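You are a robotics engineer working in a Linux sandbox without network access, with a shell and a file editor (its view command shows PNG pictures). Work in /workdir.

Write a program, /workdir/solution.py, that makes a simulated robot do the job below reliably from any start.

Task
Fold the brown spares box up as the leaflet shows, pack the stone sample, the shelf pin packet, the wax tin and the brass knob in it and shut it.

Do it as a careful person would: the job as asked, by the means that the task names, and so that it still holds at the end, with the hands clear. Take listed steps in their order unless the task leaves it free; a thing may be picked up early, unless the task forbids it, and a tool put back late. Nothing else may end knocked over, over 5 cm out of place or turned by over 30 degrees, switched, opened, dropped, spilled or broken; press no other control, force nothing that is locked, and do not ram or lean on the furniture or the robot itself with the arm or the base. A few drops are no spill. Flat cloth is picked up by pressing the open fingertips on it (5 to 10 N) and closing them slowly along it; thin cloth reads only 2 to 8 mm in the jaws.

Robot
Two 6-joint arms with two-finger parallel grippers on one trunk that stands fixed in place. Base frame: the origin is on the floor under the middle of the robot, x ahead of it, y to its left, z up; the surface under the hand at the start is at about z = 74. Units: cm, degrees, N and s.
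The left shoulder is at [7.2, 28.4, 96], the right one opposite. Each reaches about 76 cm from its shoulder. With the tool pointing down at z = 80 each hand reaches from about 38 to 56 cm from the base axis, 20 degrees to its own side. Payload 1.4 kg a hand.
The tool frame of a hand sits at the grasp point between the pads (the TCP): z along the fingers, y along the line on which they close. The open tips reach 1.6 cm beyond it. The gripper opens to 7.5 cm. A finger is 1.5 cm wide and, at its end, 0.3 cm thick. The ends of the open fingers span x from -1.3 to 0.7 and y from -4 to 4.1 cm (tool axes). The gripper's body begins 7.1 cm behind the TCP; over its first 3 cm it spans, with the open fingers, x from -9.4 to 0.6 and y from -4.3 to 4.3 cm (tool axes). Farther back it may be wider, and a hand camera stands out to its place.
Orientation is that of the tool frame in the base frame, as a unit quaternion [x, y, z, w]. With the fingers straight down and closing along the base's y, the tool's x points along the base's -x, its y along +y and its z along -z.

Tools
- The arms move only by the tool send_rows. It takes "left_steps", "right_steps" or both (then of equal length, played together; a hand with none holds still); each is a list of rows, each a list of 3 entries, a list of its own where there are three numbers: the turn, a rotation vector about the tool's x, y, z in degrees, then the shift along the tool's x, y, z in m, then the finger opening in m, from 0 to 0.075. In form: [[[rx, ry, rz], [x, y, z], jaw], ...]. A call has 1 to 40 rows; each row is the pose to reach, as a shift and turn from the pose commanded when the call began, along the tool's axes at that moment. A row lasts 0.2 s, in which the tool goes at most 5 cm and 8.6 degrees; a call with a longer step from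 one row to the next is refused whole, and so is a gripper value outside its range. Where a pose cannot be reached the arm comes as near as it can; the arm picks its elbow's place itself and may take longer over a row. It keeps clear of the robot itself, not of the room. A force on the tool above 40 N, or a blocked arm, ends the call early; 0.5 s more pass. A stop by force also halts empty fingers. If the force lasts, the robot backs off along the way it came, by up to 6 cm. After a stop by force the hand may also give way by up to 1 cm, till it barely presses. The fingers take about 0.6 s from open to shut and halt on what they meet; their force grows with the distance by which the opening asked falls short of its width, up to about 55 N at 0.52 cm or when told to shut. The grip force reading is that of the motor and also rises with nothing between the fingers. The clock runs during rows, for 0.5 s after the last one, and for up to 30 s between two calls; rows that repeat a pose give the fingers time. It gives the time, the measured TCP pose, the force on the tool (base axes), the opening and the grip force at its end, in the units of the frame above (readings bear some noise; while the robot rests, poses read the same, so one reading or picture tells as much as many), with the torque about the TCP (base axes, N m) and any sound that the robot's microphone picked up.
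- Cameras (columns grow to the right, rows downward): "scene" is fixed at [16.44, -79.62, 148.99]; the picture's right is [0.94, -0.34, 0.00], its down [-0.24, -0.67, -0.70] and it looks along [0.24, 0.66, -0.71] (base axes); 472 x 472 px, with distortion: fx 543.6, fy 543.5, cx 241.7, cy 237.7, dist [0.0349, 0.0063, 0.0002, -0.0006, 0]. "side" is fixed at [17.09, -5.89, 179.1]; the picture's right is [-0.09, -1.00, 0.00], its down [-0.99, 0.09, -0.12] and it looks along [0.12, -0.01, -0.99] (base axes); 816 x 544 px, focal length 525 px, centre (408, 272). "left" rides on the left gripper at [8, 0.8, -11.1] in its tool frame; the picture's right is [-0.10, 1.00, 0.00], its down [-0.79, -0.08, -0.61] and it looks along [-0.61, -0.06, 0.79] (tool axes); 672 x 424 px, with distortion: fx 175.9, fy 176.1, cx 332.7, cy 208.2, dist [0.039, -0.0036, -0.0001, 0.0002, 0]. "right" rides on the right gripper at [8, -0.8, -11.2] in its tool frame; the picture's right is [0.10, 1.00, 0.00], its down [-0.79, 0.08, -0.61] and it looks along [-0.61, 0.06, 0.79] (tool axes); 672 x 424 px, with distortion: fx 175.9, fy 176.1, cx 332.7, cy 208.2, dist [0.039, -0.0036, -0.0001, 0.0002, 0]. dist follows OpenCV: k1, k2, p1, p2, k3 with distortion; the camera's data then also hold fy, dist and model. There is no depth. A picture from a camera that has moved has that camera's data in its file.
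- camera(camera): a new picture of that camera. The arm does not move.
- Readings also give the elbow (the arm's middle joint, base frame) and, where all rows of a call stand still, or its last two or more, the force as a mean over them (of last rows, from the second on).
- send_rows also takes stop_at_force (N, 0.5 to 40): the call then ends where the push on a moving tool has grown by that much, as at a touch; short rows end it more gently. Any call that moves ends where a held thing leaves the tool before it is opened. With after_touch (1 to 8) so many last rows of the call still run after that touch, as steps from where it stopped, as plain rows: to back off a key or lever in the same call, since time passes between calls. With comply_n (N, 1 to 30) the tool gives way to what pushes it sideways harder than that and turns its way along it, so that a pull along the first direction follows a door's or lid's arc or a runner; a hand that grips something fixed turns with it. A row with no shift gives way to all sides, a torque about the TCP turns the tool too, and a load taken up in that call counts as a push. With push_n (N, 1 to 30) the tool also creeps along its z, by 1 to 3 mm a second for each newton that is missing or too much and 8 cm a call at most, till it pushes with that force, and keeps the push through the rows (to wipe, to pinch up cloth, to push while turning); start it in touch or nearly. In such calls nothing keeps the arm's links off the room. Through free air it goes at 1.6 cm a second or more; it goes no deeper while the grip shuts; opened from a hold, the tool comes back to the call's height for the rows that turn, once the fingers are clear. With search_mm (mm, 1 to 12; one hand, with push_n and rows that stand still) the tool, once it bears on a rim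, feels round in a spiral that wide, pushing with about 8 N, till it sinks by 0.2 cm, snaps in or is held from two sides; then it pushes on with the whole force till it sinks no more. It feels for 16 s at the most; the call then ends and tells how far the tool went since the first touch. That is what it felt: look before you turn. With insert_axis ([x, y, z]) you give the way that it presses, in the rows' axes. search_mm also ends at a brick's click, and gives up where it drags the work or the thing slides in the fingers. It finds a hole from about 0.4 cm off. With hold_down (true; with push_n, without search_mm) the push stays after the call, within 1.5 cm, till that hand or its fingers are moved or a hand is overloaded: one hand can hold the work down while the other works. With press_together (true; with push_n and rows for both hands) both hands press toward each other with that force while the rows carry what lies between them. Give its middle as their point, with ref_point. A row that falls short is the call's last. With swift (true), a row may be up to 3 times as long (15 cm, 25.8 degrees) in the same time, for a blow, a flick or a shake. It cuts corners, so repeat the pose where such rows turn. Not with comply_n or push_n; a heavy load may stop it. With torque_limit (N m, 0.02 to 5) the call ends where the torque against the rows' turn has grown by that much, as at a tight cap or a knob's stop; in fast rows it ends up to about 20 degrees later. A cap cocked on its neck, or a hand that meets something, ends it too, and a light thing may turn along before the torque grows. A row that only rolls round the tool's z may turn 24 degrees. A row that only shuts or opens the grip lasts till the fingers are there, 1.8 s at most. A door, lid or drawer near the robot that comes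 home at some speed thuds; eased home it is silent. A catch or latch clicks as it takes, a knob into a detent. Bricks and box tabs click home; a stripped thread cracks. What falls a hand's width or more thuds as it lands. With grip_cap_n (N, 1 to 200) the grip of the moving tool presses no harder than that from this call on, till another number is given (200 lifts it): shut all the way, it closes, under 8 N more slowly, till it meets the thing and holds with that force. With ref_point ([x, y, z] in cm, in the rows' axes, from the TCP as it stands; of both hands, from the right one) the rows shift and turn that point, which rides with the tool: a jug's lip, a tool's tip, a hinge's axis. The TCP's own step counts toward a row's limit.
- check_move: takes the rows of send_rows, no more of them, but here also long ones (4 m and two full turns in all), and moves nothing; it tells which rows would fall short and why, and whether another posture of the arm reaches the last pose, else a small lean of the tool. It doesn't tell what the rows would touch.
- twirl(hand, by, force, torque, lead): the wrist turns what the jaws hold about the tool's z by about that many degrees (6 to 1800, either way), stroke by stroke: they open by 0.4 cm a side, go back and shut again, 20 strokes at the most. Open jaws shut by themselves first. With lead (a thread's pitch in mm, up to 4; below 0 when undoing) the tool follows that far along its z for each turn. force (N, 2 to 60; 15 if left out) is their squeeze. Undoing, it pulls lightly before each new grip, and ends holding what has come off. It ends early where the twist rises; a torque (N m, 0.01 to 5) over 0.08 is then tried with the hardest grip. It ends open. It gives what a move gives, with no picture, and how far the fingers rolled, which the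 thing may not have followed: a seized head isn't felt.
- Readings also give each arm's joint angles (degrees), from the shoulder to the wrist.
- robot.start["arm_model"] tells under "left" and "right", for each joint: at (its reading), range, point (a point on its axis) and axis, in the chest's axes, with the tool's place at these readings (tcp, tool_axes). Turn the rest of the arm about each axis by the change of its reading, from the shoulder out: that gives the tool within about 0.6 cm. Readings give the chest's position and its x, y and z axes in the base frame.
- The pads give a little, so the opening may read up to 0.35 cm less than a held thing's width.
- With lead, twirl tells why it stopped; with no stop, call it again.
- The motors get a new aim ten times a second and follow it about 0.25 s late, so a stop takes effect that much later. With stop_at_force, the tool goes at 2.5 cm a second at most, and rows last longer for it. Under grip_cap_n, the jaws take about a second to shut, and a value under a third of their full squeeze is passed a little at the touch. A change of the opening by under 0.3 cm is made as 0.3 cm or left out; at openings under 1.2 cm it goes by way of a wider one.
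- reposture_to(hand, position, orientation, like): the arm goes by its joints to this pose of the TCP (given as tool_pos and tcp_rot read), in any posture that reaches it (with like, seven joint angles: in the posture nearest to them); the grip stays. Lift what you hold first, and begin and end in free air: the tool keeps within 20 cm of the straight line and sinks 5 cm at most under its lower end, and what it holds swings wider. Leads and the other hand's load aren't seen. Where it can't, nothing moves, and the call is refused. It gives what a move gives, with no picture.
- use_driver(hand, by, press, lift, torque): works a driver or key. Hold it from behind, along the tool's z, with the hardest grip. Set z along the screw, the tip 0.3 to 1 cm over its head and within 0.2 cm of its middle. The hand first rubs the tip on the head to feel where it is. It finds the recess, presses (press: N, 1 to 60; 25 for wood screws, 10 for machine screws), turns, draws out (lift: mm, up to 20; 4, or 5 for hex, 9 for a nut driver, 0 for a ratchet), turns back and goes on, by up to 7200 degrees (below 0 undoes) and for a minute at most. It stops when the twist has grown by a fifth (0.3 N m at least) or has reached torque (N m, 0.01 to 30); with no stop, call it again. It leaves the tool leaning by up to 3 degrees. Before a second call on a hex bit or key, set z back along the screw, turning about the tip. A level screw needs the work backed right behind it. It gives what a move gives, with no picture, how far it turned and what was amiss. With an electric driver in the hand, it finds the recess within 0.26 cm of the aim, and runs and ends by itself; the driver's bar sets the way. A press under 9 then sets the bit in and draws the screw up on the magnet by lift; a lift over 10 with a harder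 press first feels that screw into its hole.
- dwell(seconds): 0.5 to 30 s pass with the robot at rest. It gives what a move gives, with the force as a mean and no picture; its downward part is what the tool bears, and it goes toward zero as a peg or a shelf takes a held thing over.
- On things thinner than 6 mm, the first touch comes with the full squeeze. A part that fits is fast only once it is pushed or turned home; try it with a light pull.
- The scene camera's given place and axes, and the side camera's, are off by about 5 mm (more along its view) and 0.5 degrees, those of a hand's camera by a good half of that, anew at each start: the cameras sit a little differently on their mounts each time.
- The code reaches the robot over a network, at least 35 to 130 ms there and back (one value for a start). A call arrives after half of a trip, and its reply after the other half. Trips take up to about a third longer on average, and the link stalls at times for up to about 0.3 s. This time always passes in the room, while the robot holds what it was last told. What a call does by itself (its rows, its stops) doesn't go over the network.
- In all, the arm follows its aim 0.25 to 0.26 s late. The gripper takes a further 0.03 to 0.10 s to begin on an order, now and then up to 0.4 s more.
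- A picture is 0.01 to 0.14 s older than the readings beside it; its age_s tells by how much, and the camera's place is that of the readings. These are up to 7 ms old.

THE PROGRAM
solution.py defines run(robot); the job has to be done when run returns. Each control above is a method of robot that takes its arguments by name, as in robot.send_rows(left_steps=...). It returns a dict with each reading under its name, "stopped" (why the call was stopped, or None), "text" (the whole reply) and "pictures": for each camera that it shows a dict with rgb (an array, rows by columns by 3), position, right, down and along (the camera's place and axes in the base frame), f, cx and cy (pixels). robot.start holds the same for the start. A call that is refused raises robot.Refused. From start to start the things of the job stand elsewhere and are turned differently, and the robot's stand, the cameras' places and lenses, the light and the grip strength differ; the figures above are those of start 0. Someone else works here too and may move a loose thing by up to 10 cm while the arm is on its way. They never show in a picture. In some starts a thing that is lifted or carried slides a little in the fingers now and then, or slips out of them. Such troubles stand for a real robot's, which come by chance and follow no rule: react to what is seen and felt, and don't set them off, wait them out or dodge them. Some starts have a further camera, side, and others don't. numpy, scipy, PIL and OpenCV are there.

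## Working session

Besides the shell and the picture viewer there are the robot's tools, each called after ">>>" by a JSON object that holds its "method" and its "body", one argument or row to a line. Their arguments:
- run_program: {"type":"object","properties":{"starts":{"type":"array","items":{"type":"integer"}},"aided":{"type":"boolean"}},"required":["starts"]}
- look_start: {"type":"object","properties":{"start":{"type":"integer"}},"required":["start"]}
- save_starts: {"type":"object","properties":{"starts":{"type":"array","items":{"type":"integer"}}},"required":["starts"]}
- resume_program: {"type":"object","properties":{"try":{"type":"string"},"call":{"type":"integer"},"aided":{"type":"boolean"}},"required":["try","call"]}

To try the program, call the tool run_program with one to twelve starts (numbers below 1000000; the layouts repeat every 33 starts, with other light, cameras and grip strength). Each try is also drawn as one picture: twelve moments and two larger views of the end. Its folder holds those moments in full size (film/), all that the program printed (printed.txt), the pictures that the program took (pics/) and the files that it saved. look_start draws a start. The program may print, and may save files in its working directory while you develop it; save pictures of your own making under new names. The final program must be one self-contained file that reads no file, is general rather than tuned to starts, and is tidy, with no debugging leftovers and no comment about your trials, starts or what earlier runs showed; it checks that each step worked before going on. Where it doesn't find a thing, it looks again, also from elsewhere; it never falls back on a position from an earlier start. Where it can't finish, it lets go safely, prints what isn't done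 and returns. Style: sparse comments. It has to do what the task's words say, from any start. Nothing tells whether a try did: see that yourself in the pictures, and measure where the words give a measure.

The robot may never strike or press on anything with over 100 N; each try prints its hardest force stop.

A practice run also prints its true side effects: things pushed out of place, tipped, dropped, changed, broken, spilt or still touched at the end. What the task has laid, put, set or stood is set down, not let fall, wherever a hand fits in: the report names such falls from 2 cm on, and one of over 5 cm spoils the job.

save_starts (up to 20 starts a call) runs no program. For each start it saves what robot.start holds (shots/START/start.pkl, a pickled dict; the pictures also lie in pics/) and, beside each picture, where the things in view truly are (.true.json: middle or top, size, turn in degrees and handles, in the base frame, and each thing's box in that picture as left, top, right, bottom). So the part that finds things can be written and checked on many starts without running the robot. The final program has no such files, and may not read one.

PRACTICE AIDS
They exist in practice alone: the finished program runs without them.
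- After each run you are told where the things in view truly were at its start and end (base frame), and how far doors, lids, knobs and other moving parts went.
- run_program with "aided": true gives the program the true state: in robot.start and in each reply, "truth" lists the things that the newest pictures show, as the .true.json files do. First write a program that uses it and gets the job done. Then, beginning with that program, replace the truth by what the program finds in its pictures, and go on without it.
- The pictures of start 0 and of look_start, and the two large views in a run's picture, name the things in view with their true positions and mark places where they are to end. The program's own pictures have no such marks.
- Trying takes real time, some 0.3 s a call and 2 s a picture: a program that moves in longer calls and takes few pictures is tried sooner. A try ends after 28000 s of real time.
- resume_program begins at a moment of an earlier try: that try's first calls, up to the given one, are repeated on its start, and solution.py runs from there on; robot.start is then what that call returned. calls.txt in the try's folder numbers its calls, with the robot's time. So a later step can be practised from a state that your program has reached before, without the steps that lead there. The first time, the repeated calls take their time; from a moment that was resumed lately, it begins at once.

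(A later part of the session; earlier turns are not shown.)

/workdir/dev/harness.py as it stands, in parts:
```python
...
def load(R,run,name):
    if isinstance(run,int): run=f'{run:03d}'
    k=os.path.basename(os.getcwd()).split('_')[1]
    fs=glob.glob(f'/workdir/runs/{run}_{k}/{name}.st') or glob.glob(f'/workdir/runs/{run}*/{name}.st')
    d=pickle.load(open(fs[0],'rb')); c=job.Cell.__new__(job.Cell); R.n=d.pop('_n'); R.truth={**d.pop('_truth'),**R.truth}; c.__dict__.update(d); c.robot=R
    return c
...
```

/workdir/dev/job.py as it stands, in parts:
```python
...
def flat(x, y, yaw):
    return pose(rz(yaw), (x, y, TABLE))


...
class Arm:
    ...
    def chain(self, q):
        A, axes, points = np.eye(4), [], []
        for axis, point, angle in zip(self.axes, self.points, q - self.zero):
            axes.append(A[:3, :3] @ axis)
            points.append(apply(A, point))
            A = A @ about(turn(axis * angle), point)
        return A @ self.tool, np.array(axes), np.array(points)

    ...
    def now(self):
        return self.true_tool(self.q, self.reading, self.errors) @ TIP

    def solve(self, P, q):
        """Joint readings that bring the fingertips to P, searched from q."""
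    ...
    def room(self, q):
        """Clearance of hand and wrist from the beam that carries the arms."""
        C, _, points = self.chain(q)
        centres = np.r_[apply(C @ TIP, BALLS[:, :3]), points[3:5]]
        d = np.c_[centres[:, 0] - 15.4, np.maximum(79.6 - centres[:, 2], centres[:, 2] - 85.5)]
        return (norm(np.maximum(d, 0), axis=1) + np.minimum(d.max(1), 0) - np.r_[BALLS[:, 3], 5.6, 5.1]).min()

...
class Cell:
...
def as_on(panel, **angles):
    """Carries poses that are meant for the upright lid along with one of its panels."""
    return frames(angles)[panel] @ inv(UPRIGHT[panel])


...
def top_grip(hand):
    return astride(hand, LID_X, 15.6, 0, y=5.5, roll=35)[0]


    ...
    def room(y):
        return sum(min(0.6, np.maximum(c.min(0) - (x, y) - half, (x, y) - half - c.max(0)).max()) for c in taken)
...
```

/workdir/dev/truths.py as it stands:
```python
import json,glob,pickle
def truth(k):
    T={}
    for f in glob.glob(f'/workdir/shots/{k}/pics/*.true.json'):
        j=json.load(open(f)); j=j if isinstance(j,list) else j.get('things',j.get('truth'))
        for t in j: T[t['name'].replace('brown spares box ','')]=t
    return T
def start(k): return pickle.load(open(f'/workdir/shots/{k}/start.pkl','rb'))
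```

```bash
cd /workdir; grep -h 'crease_hinge' runs/05[178]_*/log.txt runs/053*/log.txt | grep -v ' L 7\.' | cut -c1-140; cd dev; cat > t23.py <<'E'
from fake import *
from job import *
from builtins import print
import pickle
for r in '058_start2','058_start1','058_start19':
    d=pickle.load(open(f'../runs/{r}/wingR.st','rb')); A=d['arms']['left']; B=d['arms']['right']
    print(r,A.errors[:6].round(1),A.errors[12:].round(1),'R tip',B.now()[:3,3].round(0),'Rpts',B.chain(B.q)[2][3:5].round(0).tolist())
    q=A.q
    for lid in 10,30,45,55,61:
        q=A.solve(flat(39,0,0)@as_on('lid',back=90,lid=lid)@top_grip('left'),q); P=A.chain(q)[2]
        print('  ',lid,q.round(0),'room',A.room(q).round(1),P[2:5].round(0).tolist())
print(A.limits.T, A.points.round(1))
E
python3 t23.py
```

```text
338 crease_hinge:1611 L -2.7,5.4,9.2 e-0.2,-0.1,-0.2 w0.12 F[0 0 3] | 38.6,0.7,0 back:86 LW:87 lid:69
340 crease_hinge:1613 L 3.8,5.4,14.3 e0.8,-0.1,0.6 w0.12 F[-2  2  0] | 40.7,0.4,1 t4 back:71 LW:85 lid:50
370 crease_hinge:1635 L -2.2,5.5,10.1 e-0.2,0.0,-0.1 w0.10 F[1 0 3] | 39.6,-0.4,-1 lid:60
372 crease_hinge:1637 L 4.3,5.4,14.8 e0.8,-0.1,0.8 w0.10 F[-2  1  0] | 41.6,-0.9,0 t4 back:75 lid:43
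373 crease_hinge:1639 L 8.3,5.5,14.9 e0.3,0.0,0.1 w0.10 F[-5  2  0] | 39.7,-0.6,-1 t1 back:61 lid:36
517 crease_hinge:1675 L -2.2,5.3,10.2 e-0.2,-0.2,-0.0 w0.12 F[0 0 2] | 38.2,-0.3,-2 lid:66
519 crease_hinge:1677 L 4.2,5.2,14.6 e0.7,-0.3,0.6 w0.10 F[-3  2 -1] | 40.1,-0.6,0 t3 back:71 lid:47
520 crease_hinge:1679 L 8.2,5.4,14.9 e0.1,-0.1,0.1 w0.10 F[-4  2  0] | 38.3,-0.4,-1 t1 back:58 lid:40
390 crease_hinge:1675 L -1.3,4.9,12.8 e0.8,-0.6,2.6 w1.01 F[-5  2 18] | 38.0,-0.3,-2 t6 LBE:98 lid:54 LW:94 flap:14
392 crease_hinge:1677 L 4.1,5.3,14.5 e0.6,-0.2,0.5 w0.12 F[-2  1  0] | 40.6,0.1,1 t3 back:76 lid:42
393 crease_hinge:1679 L 8.1,5.5,14.8 e0.0,0.0,0.1 w0.12 F[-5  1 -1] | 38.8,0.5,0 t1 back:63 lid:35
348 crease_hinge:1675 L -0.7,4.6,15.0 e0.0,0.0,0.0 w0.11 F[ 0 -1  2] | 44.6,-1.6,0 t30 LS:92 LW:103 lid:44 RW:102 flap:2
move_both:791 <- move_both:52 <- move:803 <- crease_hinge:1675 <- put_flap_in:1726 <- carry_out:1897 Trouble('a move was stopped: stopped in
340 crease_hinge:1624 L -1.1,5.0,12.6 e0.7,-0.5,1.9 w0.99 F[-6  3 18] | 37.7,0.3,-1 t3 LBE:93 flap:13 lid:53 RW:93
342 crease_hinge:1626 L 4.2,5.3,14.6 e0.5,-0.2,0.5 w0.12 F[-2  2  0] | 40.9,0.3,1 t4 back:77 lid:39
343 crease_hinge:1628 L 8.1,5.6,14.8 e0.1,0.1,0.1 w0.12 F[-4  1  0] | 39.3,0.6,0 t1 back:64 lid:33
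058_start2 [-0.  -0.2 -0.5  2.5 -1.  -1. ] [ 0.2  0.3 -0.4  0. ] R tip [ 36. -17.  91.] Rpts [[30.0, -21.0, 116.0], [36.0, -19.0, 111.0]]
   10 [ 27.  22.  98.  32.  65. -59.] room 22.1 [[16.0, 25.0, 121.0], [38.0, 14.0, 113.0], [44.0, 10.0, 109.0]]
   30 [ 35.   6. 129.  -1.  77. -58.] room 15.9 [[10.0, 27.0, 122.0], [28.0, 15.0, 109.0], [34.0, 10.0, 106.0]]
   45 [ 42.   5. 148. -29.  89. -61.] room 10.8 [[9.0, 27.0, 122.0], [21.0, 16.0, 103.0], [28.0, 11.0, 103.0]]
   55 [ 47.  12. 157. -53.  96. -64.] room 8.0 [[11.0, 25.0, 122.0], [18.0, 17.0, 99.0], [24.0, 11.0, 99.0]]
   61 [ 49.  21. 161. -70. 101. -67.] room 5.0 [[13.0, 21.0, 121.0], [17.0, 17.0, 96.0], [22.0, 11.0, 97.0]]
058_start1 [-0.1 -0.1 -0.5  2.5  0.4 -1.2] [ 0.4  0.1 -0.4  0. ] R tip [ 36. -17.  91.] Rpts [[31.0, -22.0, 116.0], [37.0, -20.0, 110.0]]
   10 [ 27.  21.  99.  32.  63. -59.] room 21.8 [[16.0, 25.0, 121.0], [38.0, 14.0, 113.0], [44.0, 10.0, 109.0]]
   30 [ 35.   6. 130.  -1.  76. -58.] room 15.7 [[10.0, 27.0, 122.0], [27.0, 15.0, 109.0], [34.0, 11.0, 106.0]]
   45 [ 42.   4. 148. -29.  87. -61.] room 10.5 [[9.0, 27.0, 122.0], [21.0, 16.0, 103.0], [27.0, 11.0, 103.0]]
   55 [ 47.  12. 158. -53.  95. -64.] room 7.5 [[11.0, 25.0, 122.0], [18.0, 17.0, 99.0], [24.0, 11.0, 99.0]]
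   61 [ 49.  21. 161. -70.  99. -67.] room 5.0 [[13.0, 21.0, 121.0], [17.0, 18.0, 96.0], [22.0, 11.0, 97.0]]
058_start19 [ 0.1 -0.4 -0.4  0.7 -0.5  1.5] [-0.2  0.3 -0.5 -0. ] R tip [ 36. -17.  92.] Rpts [[30.0, -21.0, 117.0], [36.0, -19.0, 112.0]]
   10 [ 27.  23.  97.  34.  64. -62.] room 22.1 [[17.0, 25.0, 120.0], [38.0, 14.0, 113.0], [45.0, 11.0, 108.0]]
   30 [ 34.   7. 129.   1.  77. -61.] room 15.7 [[10.0, 27.0, 122.0], [28.0, 15.0, 109.0], [35.0, 11.0, 106.0]]
   45 [ 41.   5. 147. -27.  88. -64.] room 10.7 [[9.0, 27.0, 122.0], [22.0, 16.0, 103.0], [28.0, 11.0, 102.0]]
   55 [ 46.  12. 156. -51.  95. -67.] room 8.0 [[11.0, 25.0, 122.0], [19.0, 17.0, 99.0], [25.0, 11.0, 99.0]]
   61 [ 48.  21. 160. -68. 100. -70.] room 5.1 [[14.0, 21.0, 121.0], [17.0, 17.0, 96.0], [23.0, 11.0, 97.0]]
[[-148.  -88.    2.  -88.    2. -118.]
 [ 173.  118.  175.   88.  178.  118.]] [[  6.   30.   91.9]
 [  7.8  29.   96. ]
 [ 12.3  26.6 121.9]
 [ 34.4  14.6 123.6]
 [ 38.   12.7 116.2]
 [ 34.5  14.6 112.6]]
```

```bash
cd /workdir; ls; wc -l src/*.py
```

```text
B.sh
L.sh
S.sh
dev
last.sh
pics
runs
shots
show_true.py
solution.py
src
start0
v
  210 src/a_geometry.py
  137 src/b_arm.py
  359 src/c_vision.py
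  254 src/d_cell.py
  170 src/e_things.py
  124 src/f_blank.py
  295 src/g_walls.py
  287 src/h_lid.py
   78 src/z_run.py
 1914 total
```

```bash
cd /workdir; cat src/a_geometry.py src/b_arm.py src/d_cell.py
```

```text
"""Folds the spares box from its flat blank, packs the four things in it and shuts it.

Lengths are in cm, angles in degrees. The box frame lies under the middle of the box's floor,
with X from the front wall to the lid, Y across and Z up.
"""
import re
from collections import namedtuple
from contextlib import suppress
from functools import lru_cache

import cv2
import numpy as np
from scipy.optimize import least_squares
from scipy.spatial.transform import Rotation

cv2.setNumThreads(1)

HANDS = ('left', 'right')
SIDE = {'left': 1, 'right': -1}
OTHER = {'left': 'right', 'right': 'left'}
TABLE = 74.0


class Trouble(Exception):
    """A step did not go as it should."""


class Unreachable(Trouble):
    """A planned move is out of reach or too near the robot's body."""


# ---------------------------------------------------------------- geometry

inv, norm = np.linalg.inv, np.linalg.norm


def sin(a):
    return np.sin(np.radians(a))


def cos(a):
    return np.cos(np.radians(a))


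def wrap(a, period=360):
    return (a + period / 2) % period - period / 2


def turn(v):
    """Rotation matrix of a rotation vector."""
    return cv2.Rodrigues(np.radians(np.asarray(v, float)))[0]


def turn_of(R):
    return np.degrees(Rotation.from_matrix(R).as_rotvec())


def rx(a):
    return turn((a, 0, 0))


def ry(a):
    return turn((0, a, 0))


def rz(a):
    return turn((0, 0, a))


def pose(R=None, p=(0, 0, 0)):
    P = np.eye(4)
    if R is not None:
        P[:3, :3] = R
    P[:3, 3] = p
    return P


def shift(x=0, y=0, z=0):
    return pose(None, (x, y, z))


def about(R, p):
    return pose(R, p - R @ np.asarray(p, float))


def flat(x, y, yaw):
    return pose(rz(yaw), (x, y, TABLE))


def yaw_of(P):
    return np.degrees(np.arctan2(P[1, 0], P[0, 0]))


def apply(P, points):
    return np.asarray(points, float) @ P[:3, :3].T + P[:3, 3]


def blend(A, B, k):
    return pose(turn(k * turn_of(B[:3, :3] @ A[:3, :3].T)) @ A[:3, :3], A[:3, 3] + k * (B[:3, 3] - A[:3, 3]))


def nudged(P, d):
    return pose(turn(d[3:]) @ P[:3, :3], P[:3, 3] + d[:3])


def difference(A, B):
    return np.r_[B[:3, 3] - A[:3, 3], turn_of(B[:3, :3] @ A[:3, :3].T)]


def apart(A, B):
    return norm(difference(A, B).reshape(2, 3), axis=1)


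def squared_up(M):
    u, _, vt = np.linalg.svd(np.asarray(M, float))
    return u @ vt


def sweep(a, b, step):
    return np.linspace(a, b, int(np.ceil(abs(b - a) / step)) + 1)


# ---------------------------------------------------------------- the blank

CARD = 0.16
Panel = namedtuple('Panel', 'parent outline pivot axis')


def mirrored(outline):
    return [(x, -y) for x, y in outline][::-1]


def across(*half):
    return list(half) + mirrored(half)


def blank_panels():
    panels = {
        'floor': Panel(None, across((6.95, 10.1), (-6.95, 10.1)), (0, 0), (0, 0)),
        'front': Panel('floor', across((-6.95, 10.1), (-12.2, 10.1)), (-6.95, 0), (0, 1)),
        'top': Panel('front', across((-12.2, 9.9), (-12.66, 9.9)), (-12.2, 0), (0, 1)),
        'inner': Panel('top', across((-12.66, 9.9), (-17.76, 9.6)), (-12.66, 0), (0, 1)),
        'back': Panel('floor', across((12.2, 10.1), (6.95, 10.1)), (6.95, 0), (0, -1)),
        'lid': Panel('back', across((25.35, 9.75), (12.2, 9.75)), (12.2, 0), (0, -1)),
        'flap': Panel('lid', across((29.85, 8.1), (25.35, 9.25)), (25.35, 0), (0, -1)),
    }
    side = [(-6.75, 10.1), (6.75, 10.1), (6.75, 15.3), (-6.75, 15.3)]
    front_ear = [(-6.75, 10.4), (-6.75, 15.15), (-10.7, 15.15), (-12.6, 14.2), (-12.6, 10.4)]
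    back_ear = [(6.75, 10.4), (12.45, 10.4), (12.45, 14.2), (10.55, 15.15), (6.75, 15.15)]
    wing = [(12.7, 9.75), (24.85, 9.75), (23.2, 14.2), (17.6, 14.2), (15.9, 13.35), (14.4, 12.35), (13.3, 11.25)]
    for hand, g in SIDE.items():
        own = list if g > 0 else mirrored
        panels[hand + ' side'] = Panel('floor', own(side), (0, g * 10.1), (g, 0))
        panels[hand + ' front ear'] = Panel(hand + ' side', own(front_ear), (-6.75, g * 12), (0, 1))
        panels[hand + ' back ear'] = Panel(hand + ' side', own(back_ear), (6.75, g * 12), (0, -1))
        panels[hand + ' wing'] = Panel('lid', own(wing), (18, g * 9.75), (g, 0))
    return panels


PANELS = blank_panels()
NAMES = list(PANELS)


def frames(angles):
    """Each panel's pose in the box frame; points of the flat blank are its local coordinates."""
    out = {'floor': np.eye(4)}
    for name, p in list(PANELS.items())[1:]:
        a = angles.get(name, 0)
        out[name] = out[p.parent] @ about(turn((a * p.axis[0], a * p.axis[1], 0)), (*p.pivot, CARD / 2))
    return out


def hangs_on(name, hinge):
    return name is not None and (name == hinge or hangs_on(PANELS[name].parent, hinge))


def outline_tables():
    bounds = np.zeros((len(NAMES), 7, 3))
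    samples = []
    for k, p in enumerate(PANELS.values()):
        corners = np.array(p.outline, float)
        for i, (a, b) in enumerate(zip(corners, np.roll(corners, -1, 0))):
            d = (b - a) / norm(b - a)
            out = np.array([d[1], -d[0]])
            bounds[k, i] = (*out, -out @ a)
            n = int(round(norm(b - a) / 0.8))
            samples += [(k, *(a + (b - a) * (j + 0.5) / n), *d, *out) for j in range(n)]
    samples = np.array(samples)
    return bounds, samples[:, 0].astype(int), samples[:, 1:3], samples[:, 3:5], samples[:, 5:7]


BOUNDS, EDGE_PANEL, EDGE_POINT, EDGE_ALONG, EDGE_OUT = outline_tables()
MOVES = {hinge: np.array([hangs_on(n, hinge) for n in NAMES]) for hinge in NAMES}
CORNERS = [np.c_[p.outline, np.full(len(p.outline), CARD / 2)] for p in PANELS.values()]


def placed(box, angles):
    return box @ np.array(list(frames(angles).values()))


def card_distance(panels, points):
    """About how far each point is from the nearest card."""
    local = (np.asarray(points, float) - panels[:, None, :3, 3]) @ panels[:, :3, :3]
    beside = (BOUNDS[..., :2] @ local[..., :2].transpose(0, 2, 1) + BOUNDS[..., 2:]).max(1).clip(0)
    return np.hypot(beside, local[..., 2]).min(0)


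def far_extent(box, angles):
    """The largest x that the box reaches."""
    return max(apply(P, corners)[:, 0].max() for P, corners in zip(placed(box, angles), CORNERS))


# ---------------------------------------------------------------- the arms

JOINTS = [0, 1, 3, 4, 5, 6]
TIP = shift(z=1.6)
OPEN = 7.5
DOWN = ry(180)
FRICTION_LAG = np.array([0.07, 0.2, 0.23, 0.7, 0.55, 0.65])
# Balls (x, y, z, radius) round the gripper, in the frame of the fingertips.
BALLS = np.array([[8.9, 0, -13.8, 2.3], [0, 0, -1, 2.5]]
                 + [[x, y, -6.6, 4.3] for x in (-8.4, -2) for y in (-3.5, 0, 3.5)]
                 + [[-4.4, 0, z, 3.4] for z in range(-12, -22, -3)] + [[x, 0, -14, 1.4] for x in (0, 3, 6)])
BEAM = [(x, y, z) for x in (-15, 15.4) for y in (-45, 45) for z in (79.6, 85.5)]


def lean(hand, roll=0, pitch=0, yaw=0):
    """Fingers down; the wrist leans to its own side (roll) or to the robot (pitch), the body swings in (yaw)."""
    g = SIDE[hand]
    return rx(-g * roll) @ ry(-pitch) @ rz(-g * yaw) @ DOWN


@lru_cache(None)
def gripper_parts(jaw):
    """Corners of the gripper's convex parts, in the frame of the fingertips."""
    parts = []
    for g in (1, -1):
        for span in (((0, -0.6), (4.5, -4.5)), ((4.5, -4.5), (6.2, -9.4), (8, -9.4))):
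            parts.append([(x, g * (jaw / 2 + t), -d) for d, wide in span for x in (0.7, wide)
                          for t in (0, 0.3 + 0.26 * d)])
    parts.append([(x, y, z) for x in (-9.4, 0.7) for y in (-4.3, 4.3) for z in (-8, -10.5)])
    parts.append([(-4.4 + 2.9 * cos(a), 2.9 * sin(a), z) for a in range(0, 360, 45) for z in (-10.5, -21)])
    parts.append([(x, y, z) for x, z in ((7, -14), (10, -14), (8.6, -12.4), (8.6, -15.4)) for y in (-2, 2)])
    return [np.array(p, float) for p in parts]


@lru_cache(None)
def gripper_skin(jaw):
    """Points all over the gripper, in the frame of the fingertips."""
    return np.unique(np.concatenate([(k * part[:, None] + (1 - k) * part).reshape(-1, 3)
                                     for part in gripper_parts(jaw) for k in (0.25, 0.5)]).round(1), axis=0)


class Arm:
    """Kinematics, calibration and row planning of one arm. Poses are those of the fingertips."""

    def __init__(self, hand, start):
        model, chest = start['arm_model'][hand], np.array(start['chest position'])
        self.hand = hand
        self.zero = np.array(model['at'])[JOINTS]
        self.limits = np.array(model['range'], float)[JOINTS]
        self.points = np.array(model['point'])[JOINTS] + chest
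        axes = np.array(model['axis'])[JOINTS]
        self.axes = axes / norm(axes, axis=1)[:, None]
        self.tool = pose(squared_up(np.transpose(model['tool_axes'])), model['tcp'] + chest)
        # joint offsets (6), camera shift and turn (6), shoulder shift and yaw (4)
        self.errors = np.zeros(16)
        self.jaw, self.offset = min(start[hand + '_gripper_width'], OPEN), np.zeros(3)
        self.read(start)
        self.resync()

    def read(self, reply):
        h = self.hand
        self.q = np.array(reply[h + '_joint angles'])[JOINTS]
        self.reading = pose(Rotation.from_quat(reply[h + '_tcp_rot']).as_matrix(), reply[h + '_tool_pos'])
        self.force = np.array(reply[h + '_force'])
        self.width = reply[h + '_gripper_width']

    def resync(self):
        self.sent, self.q_sent, self.aim, self.heading = self.reading, self.q, self.now(), np.zeros(6)

    def chain(self, q):
        A, axes, points = np.eye(4), [], []
        for axis, point, angle in zip(self.axes, self.points, q - self.zero):
            axes.append(A[:3, :3] @ axis)
            points.append(apply(A, point))
            A = A @ about(turn(axis * angle), point)
        return A @ self.tool, np.array(axes), np.array(points)

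    def shoulder(self, errors):
        return shift(*errors[12:15]) @ about(rz(errors[15]), self.points[0])

    def true_tool(self, q, reading, errors):
        return self.shoulder(errors) @ self.chain(q + errors[:6])[0] @ inv(self.chain(q)[0]) @ reading

    def true_camera(self, q, reading, camera, errors):
        mount = pose(turn(errors[9:12]), errors[6:9])
        return self.true_tool(q, reading, errors) @ inv(reading) @ camera @ mount

    def now(self):
        return self.true_tool(self.q, self.reading, self.errors) @ TIP

    def solve(self, P, q):
        """Joint readings that bring the fingertips to P, searched from q."""
        goal, bias = inv(self.shoulder(self.errors)) @ P @ inv(TIP), self.errors[:6]
        for _ in range(30):
            C, axes, points = self.chain(q + bias)
            miss = np.r_[goal[:3, 3] - C[:3, 3], 15 * np.radians(turn_of(goal[:3, :3] @ C[:3, :3].T))]
            if norm(miss) < 0.01:
                break
            J = np.vstack([np.cross(axes, C[:3, 3] - points).T, 15 * axes.T])
            step = np.linalg.solve(J.T @ J + np.eye(6), J.T @ miss)
            step *= min(1, 0.4 / abs(step).max())
            q = np.clip(q + np.degrees(step), self.limits[:, 0] + 1, self.limits[:, 1] - 1)
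        if norm(miss) > 0.05:
            raise Unreachable(f'the {self.hand} hand cannot reach {P[:3, 3].round(1)}')
        if self.room(q) < 0.6:
            raise Unreachable(f'the {self.hand} hand would meet the robot at {P[:3, 3].round(1)}')
        return q

    def room(self, q):
        """Clearance of hand and wrist from the beam that carries the arms."""
        C, _, points = self.chain(q)
        centres = np.r_[apply(C @ TIP, BALLS[:, :3]), points[3:5]]
        d = np.c_[centres[:, 0] - 15.4, np.maximum(79.6 - centres[:, 2], centres[:, 2] - 85.5)]
        return (norm(np.maximum(d, 0), axis=1) + np.minimum(d.max(1), 0) - np.r_[BALLS[:, 3], 5.6, 5.1]).min()

    def command(self, aim, q, jaw):
        """The TCP pose to send for a row, leading each joint by its friction."""
        self.heading = np.clip(self.heading + (q - self.q_sent) / 0.15, -1, 1)
        self.aim, self.q_sent, self.jaw = aim, q, jaw
        self.sent = self.chain(q + FRICTION_LAG * self.heading)[0]
        return self.sent

    def miss(self):
        return self.aim[:3, 3] - self.now()[:3, 3]

    def trim(self, gain=1.0, limit=2.0):
        offset = self.offset + gain * self.miss()
        self.offset = offset * min(1, limit / max(norm(offset), 1e-6))

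    def silhouette(self):
        """Convex point sets that cover gripper and arm."""
        P, points = self.now(), self.chain(self.q)[2]
        cube = np.array([(x, y, z) for x in (-1, 1) for y in (-1, 1) for z in (-1, 1)])
        links = [np.r_[a + 4 * cube, b + 4 * cube] for a, b in zip(points[:4], points[1:5])]
        return [apply(P, part) for part in gripper_parts(round(self.width, 1))], links


# ---------------------------------------------------------------- moving and looking

WORLD = np.eye(4)
Shot = namedtuple('Shot', 'camera view nominal q reading')
Sighting = namedtuple('Sighting', 'shot placing camera weight')
ARM_SPREAD = [1, 1, 1, 4, 4, 4] + [0.25] * 3 + [0.3] * 3 + [0.4, 0.4, 1, 0.5]


def at(R, p, jaw=None):
    return pose(R, p), jaw


class Cell:
    """The two arms and the cameras, with what is known of the box."""

    def __init__(self, robot):
        self.robot = robot
        self.arms = {hand: Arm(hand, robot.start) for hand in HANDS}
        self.scene_errors, self.whites = np.zeros(6), {}
        self.sightings, self.placings = [], []
        self.box, self.angles, self.clicks = WORLD, {}, 0
        self.things, self.table, self.limit, self.place = {}, None, None, None

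    def call(self, control, **arguments):
        try:
            reply = getattr(self.robot, control)(**arguments)
        except self.robot.Refused as refusal:
            for arm in self.arms.values():
                arm.resync()
            raise Unreachable(f'{control} was refused: {refusal}') from None
        for arm in self.arms.values():
            arm.read(reply)
        self.clicks += sum(line.count('click') for line in reply['text'].splitlines() if line.startswith('heard'))
        return reply

    def wait(self, seconds):
        self.call('dwell', seconds=seconds)

    def jump(self, hand, P):
        """Goes through free air to a pose in the base frame, which also sets the commanded pose anew."""
        arm = self.arms[hand]
        q = arm.solve(P, arm.q)
        tool = arm.chain(q)[0]
        self.call('reposture_to', hand=hand, position=tool[:3, 3].tolist(),
                  orientation=Rotation.from_matrix(tool[:3, :3]).as_quat().tolist())
        arm.sent, arm.q_sent, arm.aim, arm.heading, arm.offset = tool, q, P, np.zeros(6), np.zeros(3)

    def plan(self, ways, speed, spin, jaw_speed):
        """Rows that take the hands, in step, along straight lines through their (pose, jaw) waypoints."""
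        rows = [{hand: (self.arms[hand].aim, self.arms[hand].q_sent, self.arms[hand].jaw) for hand in ways}]
        for i in range(max(map(len, ways.values()))):
            legs, n = {}, 1
            for hand, way in ways.items():
                (A, _, jaw), (B, to_jaw) = rows[-1][hand], way[min(i, len(way) - 1)]
                to_jaw = jaw if to_jaw is None else to_jaw
                legs[hand] = A, B, jaw, to_jaw
                n = max(n, *apart(A, B) / (speed, spin), abs(to_jaw - jaw) / jaw_speed)
            for k in sweep(0, 1, 1.001 / n)[1:]:
                row = {}
                for hand, (A, B, jaw, to_jaw) in legs.items():
                    arm, P = self.arms[hand], blend(A, B, k)
                    row[hand] = P, arm.solve(shift(*arm.offset) @ P, rows[-1][hand][1]), jaw + (to_jaw - jaw) * k
                rows.append(row)
        return rows[1:]

    def move_both(self, ways, frame=None, speed=3, spin=6, jaw_speed=2, hold=0, **options):
        """Moves the hands through waypoints, which are in the box frame unless another is given."""
        frame = self.box if frame is None else frame
        rows = self.plan({hand: [(frame @ P, jaw) for P, jaw in way] for hand, way in ways.items()},
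                         speed, spin, jaw_speed)
        rows += rows[-1:] * hold
        while rows:
            steps = {hand + '_steps': self.steps(hand, rows[:40]) for hand in ways}
            reply = self.call('send_rows', **steps, **options)
            stopped = reply['stopped'] or ('out of reach' if 'out of reach' in reply['text'] else None)
            if not stopped:
                rows = rows[40:]
                continue
            for hand in ways:
                self.arms[hand].resync()
            reached = re.search(r'row (\d+)', stopped)
            if 'left the tool' not in stopped or not reached:
                raise (Trouble if reply['stopped'] else Unreachable)(f'a move was stopped: {stopped}')
            rest = rows[max(int(reached[1]) - 1, 0):] or rows[-1:]
            rows = self.plan({hand: [row[hand][::2] for row in rest] for hand in ways}, speed, spin, OPEN)

    def reaches(self, ways, frame=WORLD):
        try:
            self.plan({hand: [(frame @ P, jaw) for P, jaw in way] for hand, way in ways.items()}, 4, 10, OPEN)
        except Unreachable:
            return False
        return True

    def move(self, hand, *way, **how):
        self.move_both({hand: way}, **how)

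    def steps(self, hand, rows):
        arm = self.arms[hand]
        origin = inv(arm.sent)
        poses = [origin @ arm.command(*row[hand]) for row in rows]
        return [[turn_of(D[:3, :3]).tolist(), (D[:3, 3] / 100).tolist(), float(np.clip(row[hand][2], 0, OPEN)) / 100]
                for D, row in zip(poses, rows)]

    def settle(self, hand, gain=1.0, limit=2.0):
        """Moves on by what the hand is short of its aim."""
        arm = self.arms[hand]
        arm.trim(gain, limit)
        self.move(hand, (arm.aim, None), frame=WORLD, hold=1)

    def relax(self, *hands):
        for hand in hands:
            self.arms[hand].offset = np.zeros(3)

    def aim(self, hand):
        return inv(self.box) @ self.arms[hand].aim

    def tip(self, hand):
        return (inv(self.box) @ self.arms[hand].now())[:3, 3]

    def camera_of(self, shot, errors=None):
        if shot.camera == 'scene':
            return nudged(shot.nominal, self.scene_errors if errors is None else errors)
        arm = self.arms[shot.camera]
        return arm.true_camera(shot.q, shot.reading, shot.nominal, arm.errors if errors is None else errors)

    def shoot(self, camera):
        picture = self.robot.camera(camera=camera)['pictures'][camera]
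        hidden = [BEAM]
        for hand, arm in self.arms.items():
            gripper, links = arm.silhouette()
            hidden += gripper if hand == camera else gripper + links
        arm = self.arms.get(camera)
        shot = Shot(camera, None, camera_pose(picture), arm and arm.q, arm and arm.reading)
        view = View(picture, self.camera_of(shot), hidden, self.whites.get(camera))
        self.whites[camera] = view.white
        return shot._replace(view=view)

    def views(self, cameras=('scene', *HANDS)):
        return [self.shoot(camera).view for camera in cameras]

    def calibrate(self, shots):
        """Takes shots of the flat blank where it now lies, and fits the errors of arms and cameras to all so far."""
        earlier = self.sightings
        self.placings.append([*self.box[:2, 3], yaw_of(self.box)])
        for rough in (True, False):
            self.sightings = list(earlier)
            for shot in shots:
                shot.view.camera = self.camera_of(shot)
                good, due = align(shot.view, self.box, rough)
                if good > max(25, 0.55 * due):
                    spread = 2 * shot.view.spread + np.diag(np.repeat([0.08, 0.2], 3) ** 2)
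                    self.sightings.append(Sighting(shot._replace(view=None), len(self.placings) - 1,
                                                   inv(self.box) @ shot.view.camera, inv(np.linalg.cholesky(spread))))
            self.fit_errors()
        for shot in shots:
            shot.view.camera = self.camera_of(shot)
        seen = [s.shot.camera for s in self.sightings[len(earlier):]]
        if min(seen.count(hand) for hand in HANDS) < 2:
            raise Trouble('the flat box is not seen well enough')

    def fit_errors(self):
        def split(x):
            return dict(zip((*HANDS, 'scene'), np.split(x[:38], (16, 32)))), x[38:].reshape(-1, 3)

        def misses(x):
            errors, placings = split(x)
            seen = [s.weight @ difference(flat(*placings[s.placing]) @ s.camera,
                                          self.camera_of(s.shot, errors[s.shot.camera])) for s in self.sightings]
            seen = [miss / (1 + miss @ miss / 30) ** 0.25 for miss in seen]
            return np.concatenate([*seen, x[:38] / (ARM_SPREAD * 2 + [0.6] * 6), (x[38:] - start[38:]) / 10])

        start = np.concatenate([arm.errors for arm in self.arms.values()] + [self.scene_errors, *self.placings])
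        errors, placings = split(least_squares(misses, start, ftol=1e-3, max_nfev=15).x)
        for hand, arm in self.arms.items():
            arm.errors = errors[hand]
            arm.aim = arm.true_tool(arm.q_sent, arm.chain(arm.q_sent)[0], arm.errors) @ TIP
        self.scene_errors, self.placings = errors['scene'], list(placings)
        self.box = flat(*placings[-1])


def ready(cell):
    """Both hands beside the box, looking at it."""
    cell.relax(*HANDS)
    cell.move_both({hand: [at(lean(hand, 10, 0, 90), (34, g * 21, TABLE + 13), OPEN)] for hand, g in SIDE.items()},
                   WORLD, hold=1)


def room_at(cell, P, jaw=OPEN):
    return card_distance(placed(cell.box, cell.angles), apply(P, gripper_skin(round(jaw)))).min()


def way_round(cell, hand, P, jaw):
    """Waypoints in the base frame that take the gripper to P, clear of the card."""
    arm, found = cell.arms[hand], []
    wide = max(jaw, arm.jaw)
    enough = min(2, room_at(cell, arm.aim, wide) - 0.2, room_at(cell, P, wide) - 0.2)
    for aside, up in (0, 0), (0, 5), (6, 3), (8, 9), (13, 0), (14, 8):
        D = shift(0, SIDE[hand] * aside, up)
        for way in [P], [D @ arm.aim, P], [D @ P, P], [D @ arm.aim, D @ P, P]:
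            if len(way) > 1 if aside or up else len(way) == 1:
                try:
                    rows = cell.plan({hand: [(Q, jaw) for Q in way]}, 3, 10, OPEN)
                except Unreachable:
                    continue
                found.append((min(room_at(cell, row[hand][0], wide) for row in rows), [(Q, jaw) for Q in way]))
                if found[-1][0] > enough:
                    return found[-1][1]
    return max(found, key=lambda f: f[0])[1] if found else [(P, jaw)]


def travel(cell, goals, frame=None, **how):
    """Takes each hand round the box to its (pose, jaw)."""
    frame = cell.box if frame is None else frame
    cell.move_both({hand: way_round(cell, hand, frame @ P, jaw) for hand, (P, jaw) in goals.items()}, WORLD, **how)


def tour(cell, stops, frame=None, hands=HANDS):
    """Shots from mirrored stops (lean angles, place)."""
    shots = []
    for angles, (x, y, z) in stops:
        goals = {hand: at(lean(hand, *angles), (x, SIDE[hand] * y, z), OPEN) for hand in hands}
        with suppress(Unreachable):
            travel(cell, goals, frame, hold=1)
        shots += [cell.shoot(hand) for hand in hands]
    return shots


def locate(cell, views, spans, *guesses):
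    """Fits the box to the views, from the angles so far or from guesses; looks wider if it has been moved."""
    cameras = [view.camera for view in views]

    def fit(box, angles):
        for view, camera in zip(views, cameras):
            view.camera = camera
        box, angles, support = fit_box(views, box, angles, spans)
        good, due = sum(support.values())
        return 2 * good - due, good / (due + 20), box, angles, support

    fits = []
    for angles in *guesses, cell.angles:
        if not fits or fits[-1][1] < 0.88:
            fits.append(fit(cell.box, angles))
    if max(f[1] for f in fits) < 0.65:
        around = [cell.box @ pose(rz(yaw), (x, y, 0)) for x in range(-12, 13, 3) for y in range(-12, 13, 3)
                  for yaw in range(-36, 37, 12)]
        for angles in *guesses, cell.angles:
            fits.append(fit(max(around, key=lambda P: area_score(views, placed(P, angles))), angles))
    _, share, box, angles, support = max(fits, key=lambda f: f[0])
    if share < 0.45:
        raise Trouble('the box is not seen well enough')
    cell.box, cell.angles = flat(*box[:2, 3], yaw_of(box)), angles
    return support
```

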